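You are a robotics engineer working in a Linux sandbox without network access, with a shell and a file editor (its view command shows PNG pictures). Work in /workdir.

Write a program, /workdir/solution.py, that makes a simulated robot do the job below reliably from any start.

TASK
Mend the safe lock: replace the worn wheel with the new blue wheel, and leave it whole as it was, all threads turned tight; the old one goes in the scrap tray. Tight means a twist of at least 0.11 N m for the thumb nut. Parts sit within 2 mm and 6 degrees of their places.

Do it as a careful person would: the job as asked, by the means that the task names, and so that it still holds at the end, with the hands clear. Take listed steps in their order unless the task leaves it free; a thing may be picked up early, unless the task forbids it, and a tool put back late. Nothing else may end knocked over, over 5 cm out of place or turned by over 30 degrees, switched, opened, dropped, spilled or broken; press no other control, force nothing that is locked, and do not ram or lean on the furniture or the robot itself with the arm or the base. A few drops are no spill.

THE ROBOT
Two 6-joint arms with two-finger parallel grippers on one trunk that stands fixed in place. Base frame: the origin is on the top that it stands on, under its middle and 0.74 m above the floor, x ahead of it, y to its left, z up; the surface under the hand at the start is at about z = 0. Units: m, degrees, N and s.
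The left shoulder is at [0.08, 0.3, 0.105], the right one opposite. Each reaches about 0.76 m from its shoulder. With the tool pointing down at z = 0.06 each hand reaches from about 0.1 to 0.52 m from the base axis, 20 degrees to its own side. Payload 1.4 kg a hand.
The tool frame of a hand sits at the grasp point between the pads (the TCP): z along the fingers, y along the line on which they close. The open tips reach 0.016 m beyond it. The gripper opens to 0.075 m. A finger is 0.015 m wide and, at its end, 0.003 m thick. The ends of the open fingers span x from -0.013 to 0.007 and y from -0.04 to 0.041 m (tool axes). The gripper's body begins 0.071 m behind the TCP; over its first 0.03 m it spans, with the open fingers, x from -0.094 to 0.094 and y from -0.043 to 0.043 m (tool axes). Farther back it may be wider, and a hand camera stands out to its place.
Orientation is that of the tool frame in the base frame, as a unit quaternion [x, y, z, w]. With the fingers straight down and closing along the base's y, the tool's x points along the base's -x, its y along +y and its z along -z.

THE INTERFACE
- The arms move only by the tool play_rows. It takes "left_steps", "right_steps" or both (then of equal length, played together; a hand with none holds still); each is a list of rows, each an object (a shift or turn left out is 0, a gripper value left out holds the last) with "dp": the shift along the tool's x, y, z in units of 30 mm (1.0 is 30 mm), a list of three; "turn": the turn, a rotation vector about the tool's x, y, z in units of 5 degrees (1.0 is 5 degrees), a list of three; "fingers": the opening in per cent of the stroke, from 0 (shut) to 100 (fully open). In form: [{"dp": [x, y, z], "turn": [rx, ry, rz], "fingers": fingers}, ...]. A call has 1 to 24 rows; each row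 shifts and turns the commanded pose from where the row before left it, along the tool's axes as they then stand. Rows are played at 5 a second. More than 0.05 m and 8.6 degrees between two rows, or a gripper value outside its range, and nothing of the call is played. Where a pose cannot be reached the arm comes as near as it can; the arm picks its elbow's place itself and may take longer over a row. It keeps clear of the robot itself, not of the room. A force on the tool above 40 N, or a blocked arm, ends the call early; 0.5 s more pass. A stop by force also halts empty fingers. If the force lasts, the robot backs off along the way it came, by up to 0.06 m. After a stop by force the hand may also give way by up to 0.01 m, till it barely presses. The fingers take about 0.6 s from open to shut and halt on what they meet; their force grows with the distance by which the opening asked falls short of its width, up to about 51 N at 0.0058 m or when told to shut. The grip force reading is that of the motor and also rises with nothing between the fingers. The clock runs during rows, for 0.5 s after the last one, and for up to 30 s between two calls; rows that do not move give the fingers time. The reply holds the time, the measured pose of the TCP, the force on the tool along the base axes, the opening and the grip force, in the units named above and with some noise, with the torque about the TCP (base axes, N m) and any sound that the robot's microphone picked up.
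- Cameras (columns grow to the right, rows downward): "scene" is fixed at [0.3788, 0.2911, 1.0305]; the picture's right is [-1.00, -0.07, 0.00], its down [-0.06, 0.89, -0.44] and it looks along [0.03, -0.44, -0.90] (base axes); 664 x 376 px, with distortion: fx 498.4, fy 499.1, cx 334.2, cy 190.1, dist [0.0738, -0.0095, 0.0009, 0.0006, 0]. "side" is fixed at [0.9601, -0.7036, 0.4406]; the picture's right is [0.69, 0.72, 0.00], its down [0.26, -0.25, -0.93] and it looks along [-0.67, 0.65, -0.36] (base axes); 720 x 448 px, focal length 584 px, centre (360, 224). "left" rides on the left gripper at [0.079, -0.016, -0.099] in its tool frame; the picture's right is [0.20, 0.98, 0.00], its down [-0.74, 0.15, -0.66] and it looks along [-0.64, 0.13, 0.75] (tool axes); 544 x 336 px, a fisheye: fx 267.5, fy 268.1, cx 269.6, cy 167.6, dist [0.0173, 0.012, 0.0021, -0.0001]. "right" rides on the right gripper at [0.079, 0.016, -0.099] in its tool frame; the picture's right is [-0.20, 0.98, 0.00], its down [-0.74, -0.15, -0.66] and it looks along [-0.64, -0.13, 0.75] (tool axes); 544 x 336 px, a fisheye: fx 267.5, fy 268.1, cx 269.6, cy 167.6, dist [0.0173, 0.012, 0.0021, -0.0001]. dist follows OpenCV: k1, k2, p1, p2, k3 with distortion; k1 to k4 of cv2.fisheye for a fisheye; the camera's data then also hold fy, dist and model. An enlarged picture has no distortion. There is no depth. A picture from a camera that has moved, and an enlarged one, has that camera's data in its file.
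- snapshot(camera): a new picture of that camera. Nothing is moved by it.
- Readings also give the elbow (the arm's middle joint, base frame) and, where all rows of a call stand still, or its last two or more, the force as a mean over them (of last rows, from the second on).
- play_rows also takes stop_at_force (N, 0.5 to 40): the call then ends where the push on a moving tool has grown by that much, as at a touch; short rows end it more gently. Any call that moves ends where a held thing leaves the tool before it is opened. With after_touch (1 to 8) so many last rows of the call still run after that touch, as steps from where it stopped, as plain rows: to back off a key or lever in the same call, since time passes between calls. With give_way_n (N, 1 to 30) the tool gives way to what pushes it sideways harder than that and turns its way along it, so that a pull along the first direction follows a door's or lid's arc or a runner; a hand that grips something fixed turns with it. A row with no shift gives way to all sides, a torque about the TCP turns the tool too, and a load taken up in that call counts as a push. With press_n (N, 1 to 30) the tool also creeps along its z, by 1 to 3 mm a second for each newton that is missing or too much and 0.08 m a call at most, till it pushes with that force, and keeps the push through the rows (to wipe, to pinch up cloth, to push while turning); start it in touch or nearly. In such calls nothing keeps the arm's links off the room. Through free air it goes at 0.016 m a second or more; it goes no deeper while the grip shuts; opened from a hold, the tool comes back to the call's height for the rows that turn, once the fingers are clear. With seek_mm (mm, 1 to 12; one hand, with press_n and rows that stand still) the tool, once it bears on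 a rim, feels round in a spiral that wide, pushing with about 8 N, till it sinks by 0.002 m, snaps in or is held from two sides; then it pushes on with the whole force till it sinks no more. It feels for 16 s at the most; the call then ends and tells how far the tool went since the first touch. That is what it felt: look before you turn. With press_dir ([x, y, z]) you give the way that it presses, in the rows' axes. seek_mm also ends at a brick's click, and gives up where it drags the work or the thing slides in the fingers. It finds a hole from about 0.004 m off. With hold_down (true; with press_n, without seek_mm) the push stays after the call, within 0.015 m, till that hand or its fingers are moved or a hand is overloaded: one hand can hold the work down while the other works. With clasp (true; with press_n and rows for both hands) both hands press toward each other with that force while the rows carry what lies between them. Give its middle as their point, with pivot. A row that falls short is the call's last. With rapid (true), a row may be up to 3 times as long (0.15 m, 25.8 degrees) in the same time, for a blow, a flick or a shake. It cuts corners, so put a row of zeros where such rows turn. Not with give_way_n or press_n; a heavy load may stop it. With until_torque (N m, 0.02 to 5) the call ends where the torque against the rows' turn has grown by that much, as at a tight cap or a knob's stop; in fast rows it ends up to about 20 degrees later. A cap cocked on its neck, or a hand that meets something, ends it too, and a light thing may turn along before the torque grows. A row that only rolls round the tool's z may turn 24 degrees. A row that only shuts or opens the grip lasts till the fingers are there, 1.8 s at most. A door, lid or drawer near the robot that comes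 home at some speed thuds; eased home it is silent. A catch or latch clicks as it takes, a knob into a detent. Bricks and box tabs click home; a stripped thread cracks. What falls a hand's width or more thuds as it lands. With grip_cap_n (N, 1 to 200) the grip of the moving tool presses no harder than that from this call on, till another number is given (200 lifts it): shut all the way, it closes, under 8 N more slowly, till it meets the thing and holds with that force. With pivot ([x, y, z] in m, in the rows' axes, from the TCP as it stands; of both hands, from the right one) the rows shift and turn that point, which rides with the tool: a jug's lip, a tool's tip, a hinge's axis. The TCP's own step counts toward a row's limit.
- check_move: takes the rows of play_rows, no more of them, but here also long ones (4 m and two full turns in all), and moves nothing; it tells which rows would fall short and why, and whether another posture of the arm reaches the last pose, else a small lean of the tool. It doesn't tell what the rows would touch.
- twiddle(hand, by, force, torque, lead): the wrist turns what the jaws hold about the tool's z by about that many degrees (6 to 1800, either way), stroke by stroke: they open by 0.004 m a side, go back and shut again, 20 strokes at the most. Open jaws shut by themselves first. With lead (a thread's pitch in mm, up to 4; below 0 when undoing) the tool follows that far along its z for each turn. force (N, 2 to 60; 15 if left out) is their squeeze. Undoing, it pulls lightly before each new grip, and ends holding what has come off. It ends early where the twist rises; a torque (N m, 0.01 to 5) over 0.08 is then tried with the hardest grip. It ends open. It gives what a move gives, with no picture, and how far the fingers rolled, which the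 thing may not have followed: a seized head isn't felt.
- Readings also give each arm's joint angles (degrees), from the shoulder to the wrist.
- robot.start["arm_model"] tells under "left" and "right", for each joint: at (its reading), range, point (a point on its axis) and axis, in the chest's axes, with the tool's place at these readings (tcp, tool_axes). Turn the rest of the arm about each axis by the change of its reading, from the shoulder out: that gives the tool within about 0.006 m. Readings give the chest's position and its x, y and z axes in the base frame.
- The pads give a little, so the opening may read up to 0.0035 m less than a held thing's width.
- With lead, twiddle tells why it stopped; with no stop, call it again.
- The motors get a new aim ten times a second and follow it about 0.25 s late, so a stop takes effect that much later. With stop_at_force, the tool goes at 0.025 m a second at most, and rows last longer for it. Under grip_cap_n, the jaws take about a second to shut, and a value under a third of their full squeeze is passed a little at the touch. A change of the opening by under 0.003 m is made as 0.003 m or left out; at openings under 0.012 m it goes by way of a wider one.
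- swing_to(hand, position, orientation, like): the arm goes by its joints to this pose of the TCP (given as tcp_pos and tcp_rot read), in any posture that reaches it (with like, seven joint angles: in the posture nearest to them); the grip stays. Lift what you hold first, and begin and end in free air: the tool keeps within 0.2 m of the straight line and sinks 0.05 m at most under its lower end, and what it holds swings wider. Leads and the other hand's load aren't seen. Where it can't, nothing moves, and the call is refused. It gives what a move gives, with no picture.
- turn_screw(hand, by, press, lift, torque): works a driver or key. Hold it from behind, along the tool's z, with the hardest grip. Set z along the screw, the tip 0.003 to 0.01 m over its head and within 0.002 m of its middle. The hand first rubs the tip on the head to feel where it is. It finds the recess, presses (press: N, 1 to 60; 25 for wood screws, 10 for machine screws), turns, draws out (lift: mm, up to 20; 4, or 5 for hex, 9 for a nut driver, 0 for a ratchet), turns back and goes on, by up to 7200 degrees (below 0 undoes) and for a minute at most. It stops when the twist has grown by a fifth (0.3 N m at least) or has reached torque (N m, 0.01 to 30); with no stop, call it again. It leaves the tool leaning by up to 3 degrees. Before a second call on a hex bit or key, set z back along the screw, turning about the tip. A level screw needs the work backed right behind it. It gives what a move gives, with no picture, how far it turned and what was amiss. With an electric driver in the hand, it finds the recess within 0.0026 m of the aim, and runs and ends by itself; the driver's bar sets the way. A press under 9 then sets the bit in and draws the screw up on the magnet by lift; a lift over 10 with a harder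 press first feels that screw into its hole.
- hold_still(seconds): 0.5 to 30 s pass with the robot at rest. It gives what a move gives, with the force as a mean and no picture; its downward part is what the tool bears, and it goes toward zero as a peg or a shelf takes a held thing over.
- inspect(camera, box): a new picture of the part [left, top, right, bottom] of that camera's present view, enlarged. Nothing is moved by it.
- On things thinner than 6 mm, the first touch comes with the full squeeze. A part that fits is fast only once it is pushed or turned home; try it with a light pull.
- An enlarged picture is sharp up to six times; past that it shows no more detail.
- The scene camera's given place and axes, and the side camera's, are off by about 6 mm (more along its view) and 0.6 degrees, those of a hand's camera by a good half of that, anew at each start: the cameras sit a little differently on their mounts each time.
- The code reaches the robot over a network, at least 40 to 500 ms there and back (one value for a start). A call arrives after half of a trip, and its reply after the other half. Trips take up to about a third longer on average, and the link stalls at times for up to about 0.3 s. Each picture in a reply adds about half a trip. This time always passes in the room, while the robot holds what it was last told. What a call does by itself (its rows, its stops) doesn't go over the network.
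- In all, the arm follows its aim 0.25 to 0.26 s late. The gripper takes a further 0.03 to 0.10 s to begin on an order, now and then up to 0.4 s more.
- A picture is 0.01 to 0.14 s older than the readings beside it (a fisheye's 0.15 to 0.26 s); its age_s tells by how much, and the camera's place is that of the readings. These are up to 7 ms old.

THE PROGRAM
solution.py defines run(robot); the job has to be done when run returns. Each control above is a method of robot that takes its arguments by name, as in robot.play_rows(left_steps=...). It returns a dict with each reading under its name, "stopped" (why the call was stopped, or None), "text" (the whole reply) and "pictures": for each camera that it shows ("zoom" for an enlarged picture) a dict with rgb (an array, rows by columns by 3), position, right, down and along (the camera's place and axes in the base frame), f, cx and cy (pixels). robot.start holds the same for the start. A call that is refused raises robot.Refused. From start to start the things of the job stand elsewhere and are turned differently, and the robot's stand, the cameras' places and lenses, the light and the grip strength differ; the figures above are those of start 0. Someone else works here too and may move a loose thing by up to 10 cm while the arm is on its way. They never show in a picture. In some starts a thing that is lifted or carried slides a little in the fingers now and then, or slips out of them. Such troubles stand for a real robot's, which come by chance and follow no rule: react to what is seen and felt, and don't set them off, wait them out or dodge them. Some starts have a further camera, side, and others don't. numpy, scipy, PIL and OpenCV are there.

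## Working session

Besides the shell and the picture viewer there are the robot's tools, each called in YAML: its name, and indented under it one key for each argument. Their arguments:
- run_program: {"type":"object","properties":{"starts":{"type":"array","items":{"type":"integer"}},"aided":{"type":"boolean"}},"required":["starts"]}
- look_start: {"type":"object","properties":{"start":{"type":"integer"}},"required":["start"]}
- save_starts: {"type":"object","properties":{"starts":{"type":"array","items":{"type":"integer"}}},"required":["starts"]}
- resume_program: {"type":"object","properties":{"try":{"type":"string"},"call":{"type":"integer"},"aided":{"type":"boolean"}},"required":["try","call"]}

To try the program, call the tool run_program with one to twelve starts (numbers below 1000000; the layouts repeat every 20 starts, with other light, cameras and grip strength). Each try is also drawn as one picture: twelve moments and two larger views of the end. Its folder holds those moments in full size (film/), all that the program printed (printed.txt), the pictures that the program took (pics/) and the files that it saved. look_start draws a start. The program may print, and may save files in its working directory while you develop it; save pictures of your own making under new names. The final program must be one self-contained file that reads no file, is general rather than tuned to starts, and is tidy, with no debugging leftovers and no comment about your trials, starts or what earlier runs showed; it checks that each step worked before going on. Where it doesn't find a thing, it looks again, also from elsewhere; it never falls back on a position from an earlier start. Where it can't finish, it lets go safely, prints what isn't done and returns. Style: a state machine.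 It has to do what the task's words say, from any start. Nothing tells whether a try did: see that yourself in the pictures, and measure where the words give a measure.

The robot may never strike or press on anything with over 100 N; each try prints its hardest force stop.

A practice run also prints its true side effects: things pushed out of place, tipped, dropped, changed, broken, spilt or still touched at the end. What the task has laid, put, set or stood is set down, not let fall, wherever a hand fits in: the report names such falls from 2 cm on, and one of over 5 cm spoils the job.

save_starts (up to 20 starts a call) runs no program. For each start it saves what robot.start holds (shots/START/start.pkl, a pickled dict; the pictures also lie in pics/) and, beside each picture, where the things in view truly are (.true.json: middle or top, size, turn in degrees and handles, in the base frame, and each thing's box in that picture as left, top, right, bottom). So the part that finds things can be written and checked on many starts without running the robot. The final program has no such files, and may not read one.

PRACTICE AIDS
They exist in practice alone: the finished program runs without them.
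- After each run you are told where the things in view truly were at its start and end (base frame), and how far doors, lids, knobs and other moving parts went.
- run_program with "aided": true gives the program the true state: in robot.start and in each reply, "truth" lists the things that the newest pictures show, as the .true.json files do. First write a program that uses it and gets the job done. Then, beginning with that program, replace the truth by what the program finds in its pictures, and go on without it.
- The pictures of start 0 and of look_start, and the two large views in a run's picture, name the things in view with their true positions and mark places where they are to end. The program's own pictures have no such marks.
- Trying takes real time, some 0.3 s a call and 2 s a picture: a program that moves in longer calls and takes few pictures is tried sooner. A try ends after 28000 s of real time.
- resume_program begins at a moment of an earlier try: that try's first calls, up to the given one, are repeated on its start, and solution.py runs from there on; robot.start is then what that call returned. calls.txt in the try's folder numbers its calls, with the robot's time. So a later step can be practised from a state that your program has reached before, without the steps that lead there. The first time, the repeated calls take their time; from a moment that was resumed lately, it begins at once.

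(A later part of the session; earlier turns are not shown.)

View /workdir/v/m.png

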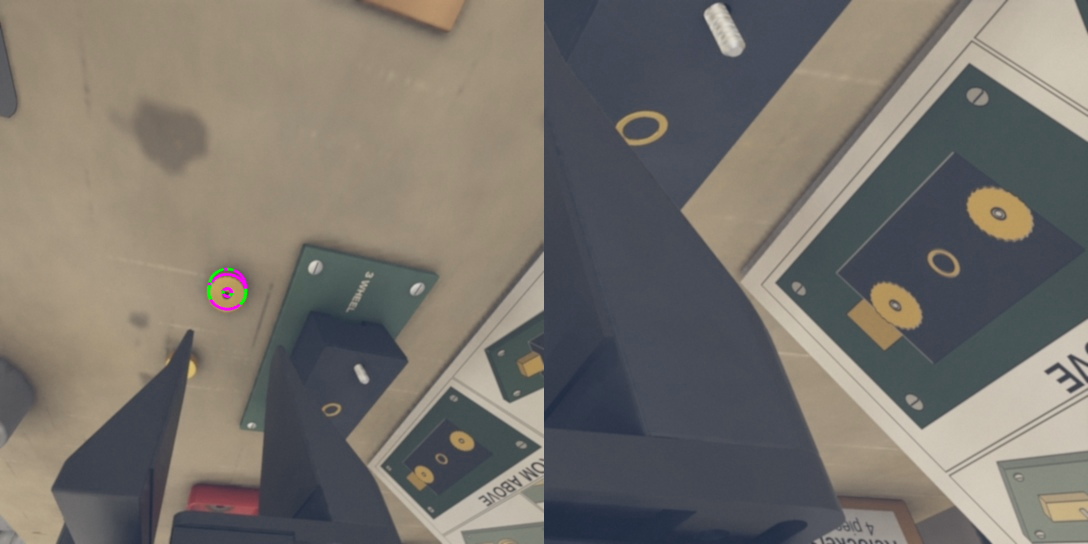

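```bash
cd /workdir; wc -l src/*.py dbg.py tools.py; cat solution.py; cat build.sh lg.sh
```

```text
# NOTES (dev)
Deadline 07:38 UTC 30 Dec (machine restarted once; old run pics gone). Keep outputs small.
   80 src/a_geometry.py
  322 src/b_vision.py
   95 src/c_models.py
  308 src/d_arm.py
  185 src/e_bench.py
  255 src/f_hands.py
  357 src/g_job.py
  126 dbg.py
   59 tools.py
 1787 total
import sys; sys.path.insert(0,'/workdir')
import dbg
def run(robot):
    dbg.main(robot,saved='/workdir/runs/025_start4/st/370.pkl')
#!/bin/bash
cd /workdir; cat src/*.py > ${1:-lib.py}
#!/bin/bash
# lg.sh RUNDIRPATTERN 'from-regex' [n] : compact log
grep -v '^$' runs/$1*/log.txt | sed 's/ <.*> #/ #/; s/  */ /g; s/\[ /[/g; s/ \]/]/g' | awk "/$2/{p=1} p" | cut -c1-${4:-150} | head -${3:-60}
```

```bash
cd /workdir; cat src/a_geometry.py src/b_vision.py
```

```text
import itertools
from collections import namedtuple

import cv2
import numpy as np
from scipy.spatial import ConvexHull
from scipy.spatial.transform import Rotation

MM = 0.001
DEG = np.pi / 180
UP = np.array([0.0, 0.0, 1.0])
FINGERS_DOWN = np.diag([-1.0, 1.0, -1.0])


class Trouble(Exception):
    """A step did not work out; the text says what is amiss."""


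# ---------------------------------------------------------------- geometry

def turn(vector):
    return Rotation.from_rotvec(vector).as_matrix()


def turn_vector(matrix):
    return Rotation.from_matrix(matrix[:3, :3]).as_rotvec()


def frame(position=(0, 0, 0), axes=None):
    pose = np.eye(4)
    pose[:3, 3] = position
    if axes is not None:
        pose[:3, :3] = axes
    return pose


def upright(position, yaw=0.0):
    return frame(position, turn(UP * yaw))


def shifted(pose, shift):
    return frame(shift) @ pose


def inverse(pose):
    return frame(-pose[:3, :3].T @ pose[:3, 3], pose[:3, :3].T)


def carry(pose, points):
    return np.asarray(points) @ pose[:3, :3].T + pose[:3, 3]


def difference(goal, pose):
    """Shift and turn, in the outer axes, that take pose to goal."""
    return np.r_[goal[:3, 3] - pose[:3, 3], turn_vector(goal[:3, :3] @ pose[:3, :3].T)]


def nudged(pose, step):
    return frame(pose[:3, 3] + step[:3], turn(step[3:]) @ pose[:3, :3])


def yaw_of(pose):
    return np.arctan2(pose[1, 0], pose[0, 0])


def tilt_of(pose):
    return np.arccos(min(1.0, abs(pose[2, 2])))


def wrapped(angle, period=2 * np.pi):
    return (angle + period / 2) % period - period / 2


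def length(vector):
    return np.linalg.norm(vector, axis=-1)


def unit(vector):
    return vector / (length(vector)[..., None] + 1e-12)


# ---------------------------------------------------------------- shapes

# How a material differs from its surroundings, as weights on relative red, green and blue.
GREEN = (-2.6, 2.0, 0.6)
BRASS = (1.3, 0.3, -1.4)
GOLD = (1.0, 0.6, -1.0)
BLUE = (-1.2, 0.0, 1.2)
RED = (1.6, -1.6, 0.0)
BRIGHT = (0.2, 0.2, 0.5)
DARK = (-0.2, -0.7, 0.0)
LIT = (0.4, 0.4, 0.0)
ANY = (0.0, 0.0, 0.0)


class Prism:
    """An upright convex body, or with no height a flat mark, and the edges that it shows."""

    def __init__(self, outline, normals, heights, tint, crease=None, foot=True):
        self.outline, self.normals = outline, normals
        self.low, self.high = heights
        self.tint, self.crease, self.foot = tint, crease, foot
        every = max(1, len(outline) // 24)
        sides = np.unique(np.c_[normals, (normals * outline).sum(1)][::every].round(6), axis=0)
        lids = [[0, 0, 1, self.high], [0, 0, -1, -self.low]]
        self.walls = np.r_[np.insert(sides, 2, 0, axis=1), lids] if self.high > self.low else None

    def edges(self, eye):
        facing = ((eye[:2] - self.outline) * self.normals).sum(1) > 0
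        normals = np.c_[self.normals, np.zeros(len(facing))]
        tangents = np.cross(UP, normals)
        top = np.c_[self.outline, np.full(len(facing), self.high)]
        if self.high == self.low:
            return [(top, tangents, -normals, self.tint)]
        found = [(top[~facing], tangents[~facing], -normals[~facing], self.tint)]
        if self.crease:
            found.append((top[facing], tangents[facing], -normals[facing], self.crease))
        if self.foot:
            found.append((top[facing] - UP * (self.high - self.low), tangents[facing], UP, self.tint))
        levels = np.arange(self.low + 1.2 * MM, self.high - 0.8 * MM, 2 * MM)
        for i in np.flatnonzero(facing != np.roll(facing, 1)):
            pair = self.normals[[i - 1, i]]
            corner = np.linalg.solve(pair, (pair * self.outline[[i - 1, i]]).sum(1))
            found.append((np.c_[np.tile(corner, (len(levels), 1)), levels], UP,
                          -normals[i] - normals[i - 1], self.tint))
        return found


def disc(x, y, radius, heights, tint, **options):
    """A cylinder; all measures in mm."""
    angles = np.linspace(0, 2 * np.pi, 24 * int(np.clip(radius / 4, 1, 3)), endpoint=False)
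    normals = np.c_[np.cos(angles), np.sin(angles)]
    return Prism((normals * radius + (x, y)) * MM, normals, np.multiply(heights, MM), tint, **options)


def block(x, y, half, heights, tint, rounding=0, **options):
    """A box with the given half length and half width; all measures in mm."""
    outline, normals = [], []
    for nx, ny in (1, 0), (0, 1), (-1, 0), (0, -1):
        reach = half[abs(nx)] - max(2, rounding)
        for along in np.linspace(-reach, reach, int(reach / 1.5) + 2):
            outline.append((x + nx * half[0] - ny * along, y + ny * half[1] + nx * along))
            normals.append((nx, ny))
        centre = np.subtract(outline[-1], (nx * rounding, ny * rounding))
        for angle in np.arctan2(ny, nx) + np.arange(15, 90 if rounding else 0, 15) * DEG:
            normals.append((np.cos(angle), np.sin(angle)))
            outline.append(centre + np.multiply(normals[-1], rounding))
    return Prism(np.array(outline) * MM, np.array(normals, float), np.multiply(heights, MM), tint, **options)


class Wedge:
    """A convex body given by its corners; it only blocks the sight."""

    def __init__(self, corners):
        self.walls = np.unique(ConvexHull(np.multiply(corners, MM)).equations.round(6), axis=0) * (1, 1, 1, -1)

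    def edges(self, eye):
        return []


class Line:
    """A straight edge that shows from where the camera sits; measures in mm."""

    walls = None

    def __init__(self, start, end, inward, count, tint):
        self.row = np.linspace(start, end, count) * MM, unit(np.subtract(end, start)), np.array(inward), tint

    def edges(self, eye):
        return [self.row]


def opposite(tint):
    return tuple(-weight for weight in tint)


def strength(change, tints):
    """How well a relative change of colour agrees with a tint."""
    return np.where(tints.any(-1), (change * tints).sum(-1), 0.7 * length(change))


def hidden(points, eye, walls, margin):
    """Which of the points lie behind the convex body with these walls; it never hides what lies on it."""
    gap = walls[:, 3] + np.where(walls[:, 2] > 0.99, -abs(margin), margin) - points @ walls[:, :3].T
    rate = (eye - points) @ walls[:, :3].T
    hit = gap / np.where(abs(rate) < 1e-9, 1e-9, rate)
    enter = np.where(rate <= -1e-9, hit, 0).max(1)
    leave = np.where(rate > -1e-9, hit, 1).min(1)
    return np.maximum(enter, 0) < leave


class Shape:
    """Prisms, each with its place in the shape's own frame."""

    def __init__(self, *prisms):
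        self.pieces = [(np.eye(4), prism) for prism in prisms]

    def joined(self, *placed):
        """This shape together with others, each given with its place."""
        whole = Shape()
        whole.pieces = self.pieces + [(place @ at, prism) for other, place in placed for at, prism in other.pieces]
        return whole

    def rims(self):
        """Points round the tops of its bodies."""
        return np.vstack([carry(at, np.insert(prism.outline, 2, prism.high, axis=1)) for at, prism in self.pieces])

    def hides(self, points, eye, margin):
        covered = np.zeros(len(points), bool)
        for at, prism in self.pieces:
            if prism.walls is not None:
                back = inverse(at)
                covered |= hidden(carry(back, points), carry(back, eye), prism.walls, margin)
        return covered

    def gap(self, points):
        """About how near the nearest of the points comes; below 0 if it is inside."""
        gaps = [(carry(inverse(at), points) @ prism.walls[:, :3].T - prism.walls[:, 3]).max(1).min()
                for at, prism in self.pieces if prism.walls is not None]
        return min(gaps)

    def edges(self, eye):
        rows = []
        for at, prism in self.pieces:
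            for points, tangents, inward, tint in prism.edges(carry(inverse(at), eye)):
                if tint and len(points):
                    columns = carry(at, points), tangents @ at[:3, :3].T, inward @ at[:3, :3].T, tint
                    rows.append(np.hstack([np.broadcast_to(column, points.shape) for column in columns]))
        rows = np.vstack(rows)
        return rows[~self.hides(rows[:, :3], eye, -0.25 * MM)]


# ---------------------------------------------------------------- pictures

Match = namedtuple("Match", "pose share count")


class View:
    """An undistorted picture, where it was taken from, and what blocks its sight."""

    def __init__(self, picture, pose, blockers=()):
        self.image = picture["rgb"].astype(np.float32)
        self.f = picture["f"]
        self.centre = np.array([picture["cx"], picture["cy"]]) - 0.5
        self.size = np.array(self.image.shape[1::-1])
        self.pose, self.blockers = pose, blockers

    def project(self, points):
        local = carry(inverse(self.pose), points)
        return local[..., :2] / np.maximum(local[..., 2:], 1e-3) * self.f + self.centre

    def inside(self, pixels, border=3):
        return ((pixels > border) & (pixels < self.size - 1 - border)).all(-1)

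    def blocked(self, points, margin=1.2 * MM):
        covered = np.zeros(len(points), bool)
        for shape, pose in self.blockers:
            back = inverse(pose)
            covered |= shape.hides(carry(back, points), carry(back, self.pose[:3, 3]), margin)
        return covered

    def pixels_per_metre(self, pose):
        return self.f / max(carry(inverse(self.pose), pose[:3, 3])[2], 0.05)

    def sample(self, pixels):
        pixels = pixels.astype(np.float32)
        return cv2.remap(self.image, pixels[..., 0], pixels[..., 1], cv2.INTER_LINEAR, borderMode=cv2.BORDER_REPLICATE)

    def outline(self, shape, pose, clipped=True):
        """The shape's edges in sight: points, their pixels, normals into the shape, and tints."""
        rows = shape.edges(carry(inverse(pose), self.pose[:3, 3]))
        points = carry(pose, rows[:, :3])
        pixels = self.project(points)
        along, inward = (self.project(points + 1e-4 * rows[:, k:k + 3] @ pose[:3, :3].T) - pixels for k in (3, 6))
        normals = unit(along)[:, ::-1] * (1, -1)
        normals *= np.where((normals * inward).sum(1) < 0, -1, 1)[:, None]
        keep = self.inside(pixels) & ~self.blocked(points) if clipped else slice(None)
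        return rows[keep, :3], pixels[keep], normals[keep], rows[keep, 9:]

    def steps(self, pixels, normals, tints, reach):
        """How far along each normal the best colour step lies, and how strong it is."""
        offsets = np.arange(-reach - 4, reach + 4.01, 0.5)
        line = pixels[:, None] + offsets[None, :, None] * normals[:, None]
        across = (normals[:, ::-1] * (1, -1))[:, None]
        profile = sum(self.sample(line + k * across) for k in (-1.2, 0, 1.2)) / 3
        taps = np.arange(-3, 3.01, 0.5)
        kernel = taps * np.exp(-taps ** 2 / 2)
        windows = np.lib.stride_tricks.sliding_window_view(profile, len(taps), axis=1)
        change = windows @ (kernel / kernel[taps > 0].sum())
        offsets = offsets[6:-6]
        tinted = strength(change / (windows.mean(-1) + 8), tints[:, None])
        crisp = length(change)
        peak = (crisp[:, 1:-1] >= crisp[:, :-2]) & (crisp[:, 1:-1] > crisp[:, 2:])
        merit = np.clip(tinted[:, 1:-1], 0, 0.45) * np.exp(-(offsets[1:-1] / reach) ** 2) * peak
        rows, best = np.arange(len(pixels)), merit.argmax(1) + 1
        before, at, after = (crisp[rows, best + k] for k in (-1, 0, 1))
        fine = 0.25 * (before - after) / np.minimum(before - 2 * at + after, -1e-6)
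        return offsets[best] + np.clip(fine, -0.25, 0.25), tinted[rows, best] * (merit.max(1) > 0)

    def hits(self, shape, pose):
        """For each of the shape's edge points in sight, whether the picture has an edge there."""
        _, pixels, normals, tints = self.outline(shape, pose)
        if not len(pixels):
            return np.zeros(0, bool)
        miss, clearness = self.steps(pixels, normals, tints, 3)
        return (abs(miss) < 2) & (clearness > 0.1)


def camera_pose(picture):
    axes = np.array([picture[name] for name in ("right", "down", "along")], float).T
    return frame(picture["position"], Rotation.from_matrix(axes).as_matrix())


def fit(shape, guess, view, slack, reach=4 * MM):
    """Move the shape till its edges lie on the picture's edges.

    slack holds how far the guess may be off along and about its own axes, in mm and degrees.
    """
    trust = np.diag(1 / (np.array(slack) * np.repeat([MM, DEG], 3)) ** 2)
    pose, moves = guess, [nudged(np.eye(4), step) for step in np.eye(6) * 1e-5]
    for narrowing in 1, 1, 0.6, 0.35, 0.2, 0.1, 0.1:
        points, pixels, normals, tints = view.outline(shape, pose)
        if not len(points):
            return Match(guess, 0.0, 0)
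        scale = view.pixels_per_metre(pose)
        span = max(2.0, round(reach * narrowing * scale))
        miss, clearness = view.steps(pixels, normals, tints, span)
        slope = np.stack([((view.project(carry(pose @ move, points)) - pixels) * normals).sum(1)
                          for move in moves], 1) / 1e-5
        weight, limit = np.clip((clearness - 0.05) / 0.12, 0, 1), max(0.6, span / 4)
        drift = inverse(guess) @ pose
        drift = np.r_[drift[:3, 3], turn_vector(drift)]
        step = np.zeros(6)
        for softening in 4, 2, 1, 1, 1:
            robust = weight / (1 + ((miss - slope @ step) / (limit * softening)) ** 2) ** 2 / (limit + 0.4) ** 2
            normal = slope.T @ (slope * robust[:, None]) + trust
            step = np.linalg.solve(normal, slope.T @ (robust * miss) - trust @ drift)
        pose = pose @ nudged(np.eye(4), step)
    count = int(((abs(miss - slope @ step) < max(1.3, 0.3 * MM * scale)) & (weight > 0.3)).sum())
    return Match(pose, count / len(miss), count)


def best_of(matches):
    return max(matches, key=lambda match: match.count * match.share)


def scan(shape, guess, view, span, step, yaws=(0.0,), best=1):
    """Slide the shape over its level round the guess; gives the poses that match the picture best."""
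    blur = max(1.0, 0.7 * step * view.pixels_per_metre(guess))
    tones = cv2.GaussianBlur(np.log(view.image + 8), (0, 0), blur)
    gradient = np.stack(np.gradient(tones, axis=(1, 0)), -1) * blur * 2.5
    ticks = np.arange(-span, span + step / 2, step)
    shifts = np.array([(x, y, 0) for x in ticks for y in ticks])
    scores = []
    for yaw in yaws:
        pose = guess @ upright((0, 0, 0), yaw)
        points, _, normals, tints = view.outline(shape, pose, clipped=False)
        chosen = np.unique(np.linspace(0, len(points) - 1, 140).astype(int))
        pixels = view.project(carry(pose, points[chosen])[None] + shifts[:, None])
        column, row = np.moveaxis(np.clip(pixels.round().astype(int), 0, view.size - 1), -1, 0)
        response = strength(np.einsum("gnca,na->gnc", gradient[row, column], normals[chosen]), tints[chosen])
        scores.append((np.clip(response / 0.25, -0.5, 1) * view.inside(pixels)).mean(1))
    scores, poses = np.array(scores), []
    for _ in range(best):
        i, j = np.unravel_index(scores.argmax(), scores.shape)
        poses.append(shifted(guess @ upright((0, 0, 0), yaws[i]), shifts[j]))
        scores[:, length(shifts - shifts[j]) < 4 * step] = -1
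    return poses


def level_grid(centre, span, step, height):
    ticks = np.arange(-span, span + step / 2, step)
    return np.stack(np.broadcast_arrays(centre[0] + ticks[:, None], centre[1] + ticks, height), -1)


def patches(view, tint, radius, centre, span):
    """Places round the centre, on its level, where a patch of this tint and size stands out; the clearest first."""
    points = level_grid(centre, span, radius / 4, centre[2])
    pixels = view.project(points)
    tones = np.log(view.sample(pixels) + 8)
    change = cv2.GaussianBlur(tones, (0, 0), 2.5) - cv2.GaussianBlur(tones, (0, 0), 8)
    score = strength(change, np.array(tint)) * view.inside(pixels)
    peaks = (score == cv2.dilate(score, np.ones((13, 13)))) & (score > 0.02)
    return points[peaks][np.argsort(-score[peaks])]


def notch_turn(view, pose, part):
    """How far the part is turned from the pose, going by the notch in its rim; 0 if that does not stand out."""
    width, depth, angle = part.notch
    floor, across = part.radius - depth, np.array([-3, -1, 1, 3]) * 0.4 * MM
    deep, wide = np.linspace(floor + 0.6 * MM, part.radius - 0.9 * MM, 7), np.linspace(-0.37, 0.37, 7) * width
    rows = [[(r, side * width / 2 + out, part.height) for r in deep] for side in (-1, 1) for out in across]
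    rows += [[(floor + out, y, part.height) for y in wide] for out in across]
    turns = np.arange(-180, 180, 0.5) * DEG
    points = carry(pose, np.einsum("aij,nj->ani", turn(UP * (turns[:, None] + angle)), np.reshape(rows, (-1, 3))))
    tones = np.log(view.sample(view.project(points)) + 8).reshape(len(turns), 3, 4, 7, 3)
    jumps = length(np.diff(tones - 0.6 * tones.mean(-1, keepdims=True), axis=2))
    sides = np.sqrt(np.clip(jumps[:, :, 1] - (jumps[:, :, 0] + jumps[:, :, 2]) / 4, 0, 0.3).mean(2))
    seen = ~view.blocked(points.reshape(-1, 3), 0.5 * MM).reshape(len(turns), -1).any(1)
    scores = sum(np.roll(sides.prod(1) * seen, k) for k in (-1, 0, 1))
    best = turns[scores.argmax()]
    return best * (scores.max() > 2.5 * scores[abs(wrapped(turns - best)) > 30 * DEG].max() + 0.003)
```

```bash
cd /workdir; cat src/c_models.py src/d_arm.py
```

```text
# ---------------------------------------------------------------- the things of the job

class Thing:
    """Something on the bench. Its frame lies at its foot; measures are given in mm.

    patch: the tint and radius of a patch on its top that gives it away from afar.
    period: the turn in degrees after which it looks the same; 0 for a round thing.
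    """

    notch = None

    def __init__(self, name, shape, size, patch, period=0):
        self.name, self.shape, self.period = name, shape, period * DEG
        self.length, self.width, self.height = np.multiply(size, MM)
        self.tint, self.patch = patch[0], patch[1] * MM
        self.radius = np.hypot(self.length, self.width) / 2 if period else self.width / 2
        self.foot = shape.pieces[0][1].outline @ np.eye(2, 3)

    def distance(self, pose, points):
        """How far the points are from its footprint, seen from above."""
        local = carry(inverse(pose), points)[..., :2]
        if not self.period:
            return length(local) - self.radius
        return length(np.maximum(abs(local) - (self.length / 2, self.width / 2), 0))

    def yaws(self, step, any_turn):
        """The turns at which to try its outline in a scan with that step."""
        sway = self.period / 2 if any_turn else min(self.period, 12 * DEG)
        return np.linspace(-sway, sway, 2 * int(sway * self.radius / (3 * step)) + 1)

    def cage(self, pose, room):
        """Corners of a box that holds it with room to spare."""
        x, y = self.length / 2 + room, self.width / 2 + room
        return carry(pose, list(itertools.product((-x, x), (-y, y), (0, self.height))))


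class Part(Thing):
    """A loose part of the lock.

    hold: how far over its foot the fingertips take it; seat: its place in the lock;
    entry: the height of its foot at which its hole meets the post or stud;
    notch: the width and depth of the notch in its rim, and the angle in degrees at which it lies.
    """

    def __init__(self, name, shape, size, patch, hold, seat, entry, notch=None, period=0):
        super().__init__(name, shape, size, patch, period)
        self.hold, self.entry, self.seat = hold * MM, entry * MM, frame(np.multiply(seat, MM))
        self.notch = None if notch is None else np.multiply(notch, (MM, MM, DEG))


def mark(x, y, radius, height, tint):
    return disc(x, y, radius, (height, height), tint)


def wheel(name, body, face, patch, level, notch_angle):
    shape = Shape(disc(0, 0, 23, (0.1, 7), body), mark(0, 0, 15, 7, face), mark(0, 0, 6.4, 7, ANY))
    return Part(name, shape, (46, 46, 7), patch, hold=1.5, seat=(0, 0, level), entry=48, notch=(6, 4, notch_angle))


def thumb_nut(name, x):
    shape = Shape(disc(0, 0, 12.5, (4.2, 12.7), ANY, crease=ANY), mark(0, 0, 2.85, 12.7, ANY),
                  disc(0, 0, 7, (0, 4.2), None))
    return Part(name, shape, (25, 25, 12.7), (BRASS, 12), hold=4, seat=(x, 0, 52), entry=65)


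NUTS = thumb_nut("outer thumb nut", -42), thumb_nut("bolt-side thumb nut", 42)
HOOD = Part("hood", Shape(block(0, 0, (53.9, 28.9), (0, 43.85), DARK, foot=False),
                          mark(0, 0, 7, 44.3, BRASS), mark(0, 0, 4.9, 44.3, opposite(BRASS))),
            (108, 58, 44), (DARK, 40), hold=20, seat=(0, 0, 8), entry=24, period=180)
CAM = Part("drive cam", Shape(disc(0, 0, 16.9, (0.5, 7.8), ANY, crease=ANY), mark(0, 0, 6.4, 7.8, ANY)),
           (34, 34, 7.8), (ANY, 17), hold=2.2, seat=(0, 0, 40), entry=48, notch=(8, 4, 0))
SPACER = Part("spacer", Shape(disc(0, 0, 13, (0, 4), ANY), mark(0, 0, 6.4, 4, ANY)),
              (26, 26, 4), (ANY, 13), hold=0.5, seat=(0, 0, 28.9), entry=48)
RED_WHEEL = wheel("red wheel", GOLD, RED, (RED, 12), 32.9, 220)
WORN_WHEEL = wheel("worn wheel", ANY, ANY, (DARK, 23), 21.6, 140)
NEW_WHEEL = wheel("blue wheel", GOLD, BLUE, (BLUE, 9), 21.6, 140)

BOLT = block(51.7, 0, (20.2, 11.8), (8, 16), BRASS, foot=False)
SCREWS = [mark(x, y, 4.45, 9.3, BRIGHT) for x in (84, -84) for y in (-37, 37)]
BASE = Thing("lock", Shape(block(0, 0, (94.85, 47.75), (0, 7.8), GREEN), *SCREWS, BOLT,
                           disc(0, 0, 23, (10.4, 17.3), BRASS), mark(0, 0, 15, 17.3, GREEN),
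                           disc(0, 0, 13, (17.5, 21.5), ANY),
                           disc(0, 0, 6, (21.5, 46.4), ANY, foot=False), disc(0, 0, 5, (46.4, 48), None),
                           *(disc(x, 0, 2.5, (8, 52), None) for x in (-42, 42)),
                           *(disc(x, 0, 2.5, (52, 63.5), BRIGHT, foot=False) for x in (-42, 42))),
             (190, 96, 65), (BRASS, 12), period=360)
CLOSED_LOCK = Thing("lock", BASE.shape.joined(*((part.shape, part.seat) for part in (HOOD, *NUTS))),
                    (190, 96, 65), (BRASS, 12), period=180)
TRAY = Thing("scrap tray", Shape(block(0, 0, (69.3, 54.3), (0, 30), RED, rounding=12)),
             (140, 110, 30), (RED, 50), period=180)
STAND = Thing("stand", Shape(disc(0, 0, 42, (0, 12), None)), (84, 84, 12), (ANY, 30))
TRAY_FLOOR = 4 * MM
POST_TOP = 48 * MM


# ---------------------------------------------------------------- the arm

TIP = 16.2 * MM
FULL_OPENING = 75 * MM
TURNING_JOINTS = [0, 1, 3, 4, 5, 6]
RUN_UP = np.array([0.45, -0.8, -1.0, 1.2, 1.0, 1.0]) * DEG


def finger_bodies(opening, sweep=0.0):
    """The room that the fingers take up, also while they open further by sweep."""
    sections = (16.2, -5.5, 2.6), (-11, -40, 7.5), (-52, -95, 25)
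    return Shape(*(Wedge([(x, side * (opening / 2 / MM + y), z) for z, back, thick in pair
                          for x in (7, back) for y in (0, thick + sweep / 2 / MM)])
                   for side in (-1, 1) for pair in (sections[:2], sections[1:])))


def finger_outlines(opening):
    lines = (((4.5, 0, 16.24), (-3.5, 0, 16.24), (0, 1, 0), 12), ((-6.7, 0, 14.3), (-21.9, 0.11, -2.84), (0, 1, 0), 24),
             ((6.37, 3.26, 13), (6.37, 6.66, -7), (0, -1, 0), 30), ((6.4, 1.2, 16), (6.4, 2, 16), (0, 0, -1), 4))
    out = np.array([0, opening / 2 / MM, 0])
    return Shape(*(Line((out + start) * mirror, (out + end) * mirror, np.multiply(inward, mirror), count, opposite(LIT))
                   for mirror in ((1, 1, 1), (1, -1, 1)) for start, end, inward, count in lines))


def row_between(start, goal):
    step = inverse(start) @ goal
    return {"dp": (step[:3, 3] / 0.03).tolist(), "turn": (turn_vector(step) / (5 * DEG)).tolist()}


def box_round(points, camera, lens):
    """The part of a camera's present view that holds these points."""
    local = carry(inverse(camera), points)
    radius = length(local[:, :2])[:, None] + 1e-9
    if lens.get("model") == "fisheye":
        angle = np.arctan2(radius, local[:, 2:])
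        spread = angle * (1 + lens["dist"][0] * angle ** 2 + lens["dist"][1] * angle ** 4)
    else:
        spread = radius / np.maximum(local[:, 2:], 0.01)
        spread *= 1 + lens.get("dist", [0])[0] * np.minimum(spread, 1) ** 2
    pixels = local[:, :2] / radius * spread * lens["f"] + (lens["cx"], lens["cy"])
    size = np.array(lens["rgb"].shape[1::-1])
    low, high = np.clip(pixels.min(0), 0, size), np.clip(pixels.max(0), 0, size)
    half = np.maximum(high - low, size / 4) / 2
    middle = np.clip((low + high) / 2, half, size - half)
    return [int(edge) for edge in np.r_[middle - half, middle + half]]


class SceneCamera:
    def __init__(self, robot):
        self.robot, self.lens = robot, robot.start["pictures"]["scene"]

    def look(self, points):
        """An enlarged picture of these points, and the camera's pose."""
        box = box_round(points, camera_pose(self.lens), self.lens)
        picture = self.robot.inspect(camera="scene", box=box)["pictures"]["zoom"]
        return picture, camera_pose(picture)


class Arm:
    """One arm with its hand camera. Poses are true ones: what the pictures have taught is applied to the readings."""

    def __init__(self, robot, side):
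        self.robot, self.side, self.reply = robot, side, robot.start
        model, chest = robot.start["arm_model"][side], np.array(robot.start["chest position"])
        self.rest = np.array(model["at"])[TURNING_JOINTS] * DEG
        self.limits = np.array(model["range"])[TURNING_JOINTS] * DEG + np.array([1, -1]) * DEG
        self.pivots = np.array(model["point"])[TURNING_JOINTS] + chest
        self.axes = unit(np.array(model["axis"])[TURNING_JOINTS])
        self.tool = frame(model["tcp"] + chest, Rotation.from_matrix(np.array(model["tool_axes"]).T).as_matrix())
        self.lens = robot.start["pictures"][side]
        self.read_mount = self.mount = inverse(self.reading()) @ camera_pose(self.lens)
        self.offsets, self.residue = np.zeros(9), np.zeros(6)
        self.doubt = np.diag(np.r_[np.array([0.8, 0.8, 0.8, 2.5, 2.5, 2]) * DEG, np.array([15, 15, 4]) * MM] ** 2)
        self.drag, self.droop = np.array([0.25, 0.45, 0.4, 0.55, 0.6, 0.45]) * DEG, np.zeros(6)
        self.lose_aim()

    # -- readings and kinematics

    def reading(self):
        return frame(self.reply[self.side + "_tcp_pos"], Rotation.from_quat(self.reply[self.side + "_tcp_rot"]).as_matrix())

    def angles(self):
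        return np.array(self.reply[self.side + "_joint angles"])[TURNING_JOINTS] * DEG

    def opening(self):
        return self.reply[self.side + "_gripper_width"]

    def twist(self):
        return self.reply[self.side + "_moment"][2]

    def chain(self, angles):
        """The tool's pose as it would be read at these joint angles, and how each joint moves it."""
        pose, pivots, axes = np.eye(4), [], []
        for pivot, axis, swing in zip(self.pivots, self.axes, turn(self.axes * (angles - self.rest)[:, None])):
            pivots.append(carry(pose, pivot))
            axes.append(pose[:3, :3] @ axis)
            pose = pose @ frame(pivot - swing @ pivot, swing)
        pose = pose @ self.tool
        return pose, np.c_[np.cross(axes, pose[:3, 3] - np.array(pivots)), axes].T

    def error_basis(self, angles):
        return np.c_[self.chain(angles)[1], np.eye(6)[:, :3]]

    def corrected(self, reading, angles):
        return nudged(reading, self.error_basis(angles) @ self.offsets + self.residue)

    def pose(self):
        return self.corrected(self.reading(), self.angles())

    def learn(self, believed, true):
        """Take in that the tool, believed to be at one pose, was seen to be at another."""
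        basis = self.error_basis(self.angles())
        surprise = difference(true, believed) + self.residue
        noise = np.diag(np.repeat([1.0 * MM, 0.25 * DEG], 3) ** 2)
        gain = self.doubt @ basis.T @ np.linalg.inv(basis @ self.doubt @ basis.T + noise)
        self.offsets = self.offsets + gain @ surprise
        self.doubt = self.doubt - gain @ basis @ self.doubt
        self.residue = surprise - basis @ gain @ surprise
        self.goal = self.corrected(self.chain(self.posture)[0], self.posture)

    def reach(self, points):
        return length(points[..., :2] - self.pivots[0, :2])

    def bearing(self, point):
        away = point[:2] - self.pivots[0, :2]
        return np.arctan2(away[1], away[0])

    def roll(self, pose):
        return wrapped(heading(pose) - self.bearing(pose[:3, 3]))

    def solve(self, goal, seed=None):
        """Joint angles that bring the tool to the goal; out of reach, the tool leans before it falls short."""
        if seed is None:
            seed = np.array([self.bearing(goal[:3, 3]), 25 * DEG, 80 * DEG, 75 * DEG, 90 * DEG, self.roll(goal)])
            seed[[0, 5]] *= np.sign(self.axes[[0, 5], 2])
        angles, weights = np.clip(seed, *self.limits.T), np.repeat([1, 0.02], 3)
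        for _ in range(60):
            pose, slopes = self.chain(angles)
            miss = difference(goal, nudged(pose, np.c_[slopes, np.eye(6)[:, :3]] @ self.offsets + self.residue))
            free = np.ones(6, bool)
            for _ in range(2):
                weighted = slopes * weights[:, None] * free
                step = np.linalg.solve(weighted.T @ weighted + 1e-6 * np.eye(6), weighted.T @ (miss * weights))
                free &= abs(np.clip(angles + step, *self.limits.T) - angles) > 1e-9
            angles = np.clip(angles + step * min(1, 0.25 / (abs(step).max() + 1e-9)), *self.limits.T)
            if abs(step).max() < 1e-4:
                break
        return angles, miss

    def margin(self, goal):
        """The least room, as an angle, that any joint has left at the goal; below 0 if it is out of reach."""
        angles, miss = self.solve(goal)
        short = length(miss[:3]) / 0.05 + length(miss[3:])
        return -short if short > 0.1 * DEG else abs(angles[:, None] - self.limits).min()

    def fouls_robot(self, goal):
        """Whether the robot's own body is in the way of the goal, or nearly so."""
        nearer = shifted(goal, -unit(goal[:3, 3] * (1, 1, 0)) * 6 * MM)
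        aims = [self.aim] + [self.chain(self.solve(pose)[0])[0] for pose in (shifted(goal, UP * 0.06), nearer)]
        answer = self.robot.check_move(**{self.side + "_steps": list(map(row_between, aims, aims[1:]))})
        return "body" in answer["text"]

    # -- motion

    def play(self, aims, opening=None, **options):
        """Command the tool through these poses, one a row."""
        for first in range(0, len(aims), 24):
            rows = []
            for aim in aims[first:first + 24]:
                rows.append(row_between(self.aim, aim))
                if opening is not None:
                    rows[-1]["fingers"] = float(np.clip(opening / FULL_OPENING * 100, 0, 100))
                self.aim = aim
            self.reply = self.robot.play_rows(**{self.side + "_steps": rows}, **options)
            if self.reply["stopped"]:
                self.lose_aim()
                raise Trouble(f"the arm was stopped: {self.reply['stopped']}")

    def lose_aim(self):
        """After a call that left the command somewhere unknown, go on from where the tool is."""
        self.aim, self.goal, self.aim_known = self.reading(), self.pose(), False
        self.posture, self.running = self.angles(), np.zeros(6)

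    def regain_aim(self):
        """In free air, set the command outright to where the tool is."""
        self.lose_aim()
        try:
            self.reply = self.robot.swing_to(hand=self.side, position=self.aim[:3, 3].tolist(),
                                             orientation=Rotation.from_matrix(self.aim[:3, :3]).as_quat().tolist(),
                                             like=self.reply[self.side + "_joint angles"])
            self.aim_known = True
        except self.robot.Refused:
            pass

    def route(self, start, goal, stride, swing):
        """Poses along an arc round the shoulder; the tool turns the way round that the wrist can go."""
        sweep = wrapped(self.bearing(goal[:3, 3]) - self.bearing(start[:3, 3]))
        spin = self.roll(goal) - self.roll(start) + sweep
        lean = turn_vector(turn(-UP * spin) @ goal[:3, :3] @ start[:3, :3].T)
        first, last = start[:3, 3] - self.pivots[0], turn(-UP * sweep) @ (goal[:3, 3] - self.pivots[0])
        count = int(max(length(goal[:3, 3] - start[:3, 3]) / stride, np.hypot(spin, length(lean)) / swing)) + 1
        return [frame(self.pivots[0] + turn(UP * sweep * share) @ (first + (last - first) * share),
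                      turn(UP * spin * share) @ turn(lean * share) @ start[:3, :3])
                for share in np.arange(1, count + 1) / count]

    def follow(self, postures, **options):
        """Run through joint postures, leading each joint by what its friction holds it back."""
        aims = [self.aim]
        for angles in postures:
            self.running = np.clip(self.running + (angles - self.posture) / (0.15 * DEG), -1, 1)
            self.posture = angles
            led = self.chain(np.clip(angles + self.running * self.drag + self.droop, *self.limits.T))[0]
            last, step = aims[-1], difference(led, aims[-1])
            size = max(length(step[:3]) / (48 * MM), length(step[3:]) / (8.5 * DEG))
            count = int(size / (3 if options.get("rapid") else 1)) + 1
            aims += [nudged(last, step * (k + 1) / count) for k in range(count)]
        self.play(aims[1:], **options)

    def move(self, *goals, stride=25 * MM, swing=6.5 * DEG, **options):
        """Go through the goals, by this much of a shift and a turn in a row."""
        postures = [self.posture]
        for goal in goals:
            for pose in self.route(self.goal, goal, stride, swing):
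                postures.append(self.solve(pose, postures[-1])[0])
            self.goal = goal
        self.follow(postures[1:], **options)

    def shift(self, vector, stride=4 * MM, **options):
        self.move(shifted(self.goal, vector), stride=stride, **options)

    def relax(self):
        """Take the push off whatever the tool touches."""
        self.goal = self.pose()
        self.posture, self.running = self.solve(self.goal, self.posture)[0], np.zeros(6)
        self.follow([self.posture])

    def grip(self, opening, **options):
        self.play([self.aim], opening, **options)

    def joint_miss(self):
        """How far each joint is short of the posture that it was sent to."""
        wanted, slopes = self.chain(self.posture)
        return np.linalg.lstsq(slopes, difference(wanted, self.reading()), rcond=1e-2)[0]

    def ease_to(self, goal, run_up=RUN_UP):
        """Come down on the goal with every joint running one way, so that its friction acts alike each time."""
        if not self.aim_known:
            self.regain_aim()
        angles, self.goal = self.solve(goal, self.posture)[0], goal
        self.follow([angles + run_up * share for share in (1, 1, 0.66, 0.33, 0, 0)])

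    def find_friction(self):
        """Approach the present pose from two sides to learn how far the joints trail and droop."""
        goal, misses = self.goal, []
        for way in (-1, 1) * 2:
            self.ease_to(goal, 1.6 * way * RUN_UP)
            misses.append(self.joint_miss())
        trail = (misses[0] + misses[2] - misses[1] - misses[3]) / 4 * np.sign(RUN_UP)
        self.drag = np.clip(self.drag + trail, 0.1 * DEG, 1.5 * DEG)
        self.droop = np.clip(self.droop + np.mean(misses, 0), -2 * DEG, 2 * DEG)

    def settle(self, goal, across=0.8 * MM, along=1.0 * MM, tries=6):
        """Ease to the goal, in free air, till the readings show the tool there; tells whether it came near."""
        for attempt in range(tries):
            self.ease_to(goal)
            lag = self.joint_miss()
            if abs(lag).max() > 2.5 * DEG:
                self.lose_aim()
            else:
                self.droop = np.clip(self.droop + 0.4 * lag, -2 * DEG, 2 * DEG)
            miss = difference(self.pose(), goal) / (1 + 0.15 * attempt)
            if length(miss[:2]) < across and abs(miss[2]) < along:
                break
        return length(miss[:3]) < 3 * MM

    # -- sight

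    def look(self, points):
        """An enlarged picture of these points from the hand camera, and that camera's pose."""
        box = box_round(points, self.pose() @ self.mount, self.lens)
        picture = self.robot.inspect(camera=self.side, box=box)["pictures"]["zoom"]
        return picture, self.corrected(camera_pose(picture) @ inverse(self.read_mount), self.angles()) @ self.mount

    def find_mount(self):
        """How the camera sits on the hand, going by the open fingertips, and what share of their outline was seen."""
        self.reply = self.robot.hold_still(seconds=0.5)
        corners = [(x, y * 52 * MM, z) for x, z in ((10 * MM, 25 * MM), (-15 * MM, -5 * MM)) for y in (-1, 1)]
        box = box_round(np.array(corners), self.mount, self.lens)
        picture = self.robot.inspect(camera=self.side, box=box)["pictures"]["zoom"]
        self.read_mount = inverse(self.reading()) @ camera_pose(picture)
        view, tips = View(picture, self.read_mount), finger_outlines(self.opening())
        guess = scan(tips, np.eye(4), view, 14 * MM, 0.8 * MM)[0]
        match = fit(tips, guess, view, (4, 4, 4, 0.15, 0.15, 0.15), 2.5 * MM)
        return inverse(match.pose) @ self.read_mount, match.share


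def heading(tool):
    """The way that the hand camera looks, seen from above."""
    return np.arctan2(-tool[0, 1], tool[1, 1])


def tool_at(tips, yaw, lean=0.0):
    """The tool's pose with the fingertips' middle at this point, leaning about the line on which they close."""
    axes = turn(UP * yaw) @ turn((0, -lean, 0)) @ FINGERS_DOWN
    return frame(tips - axes[:, 2] * TIP, axes)
```

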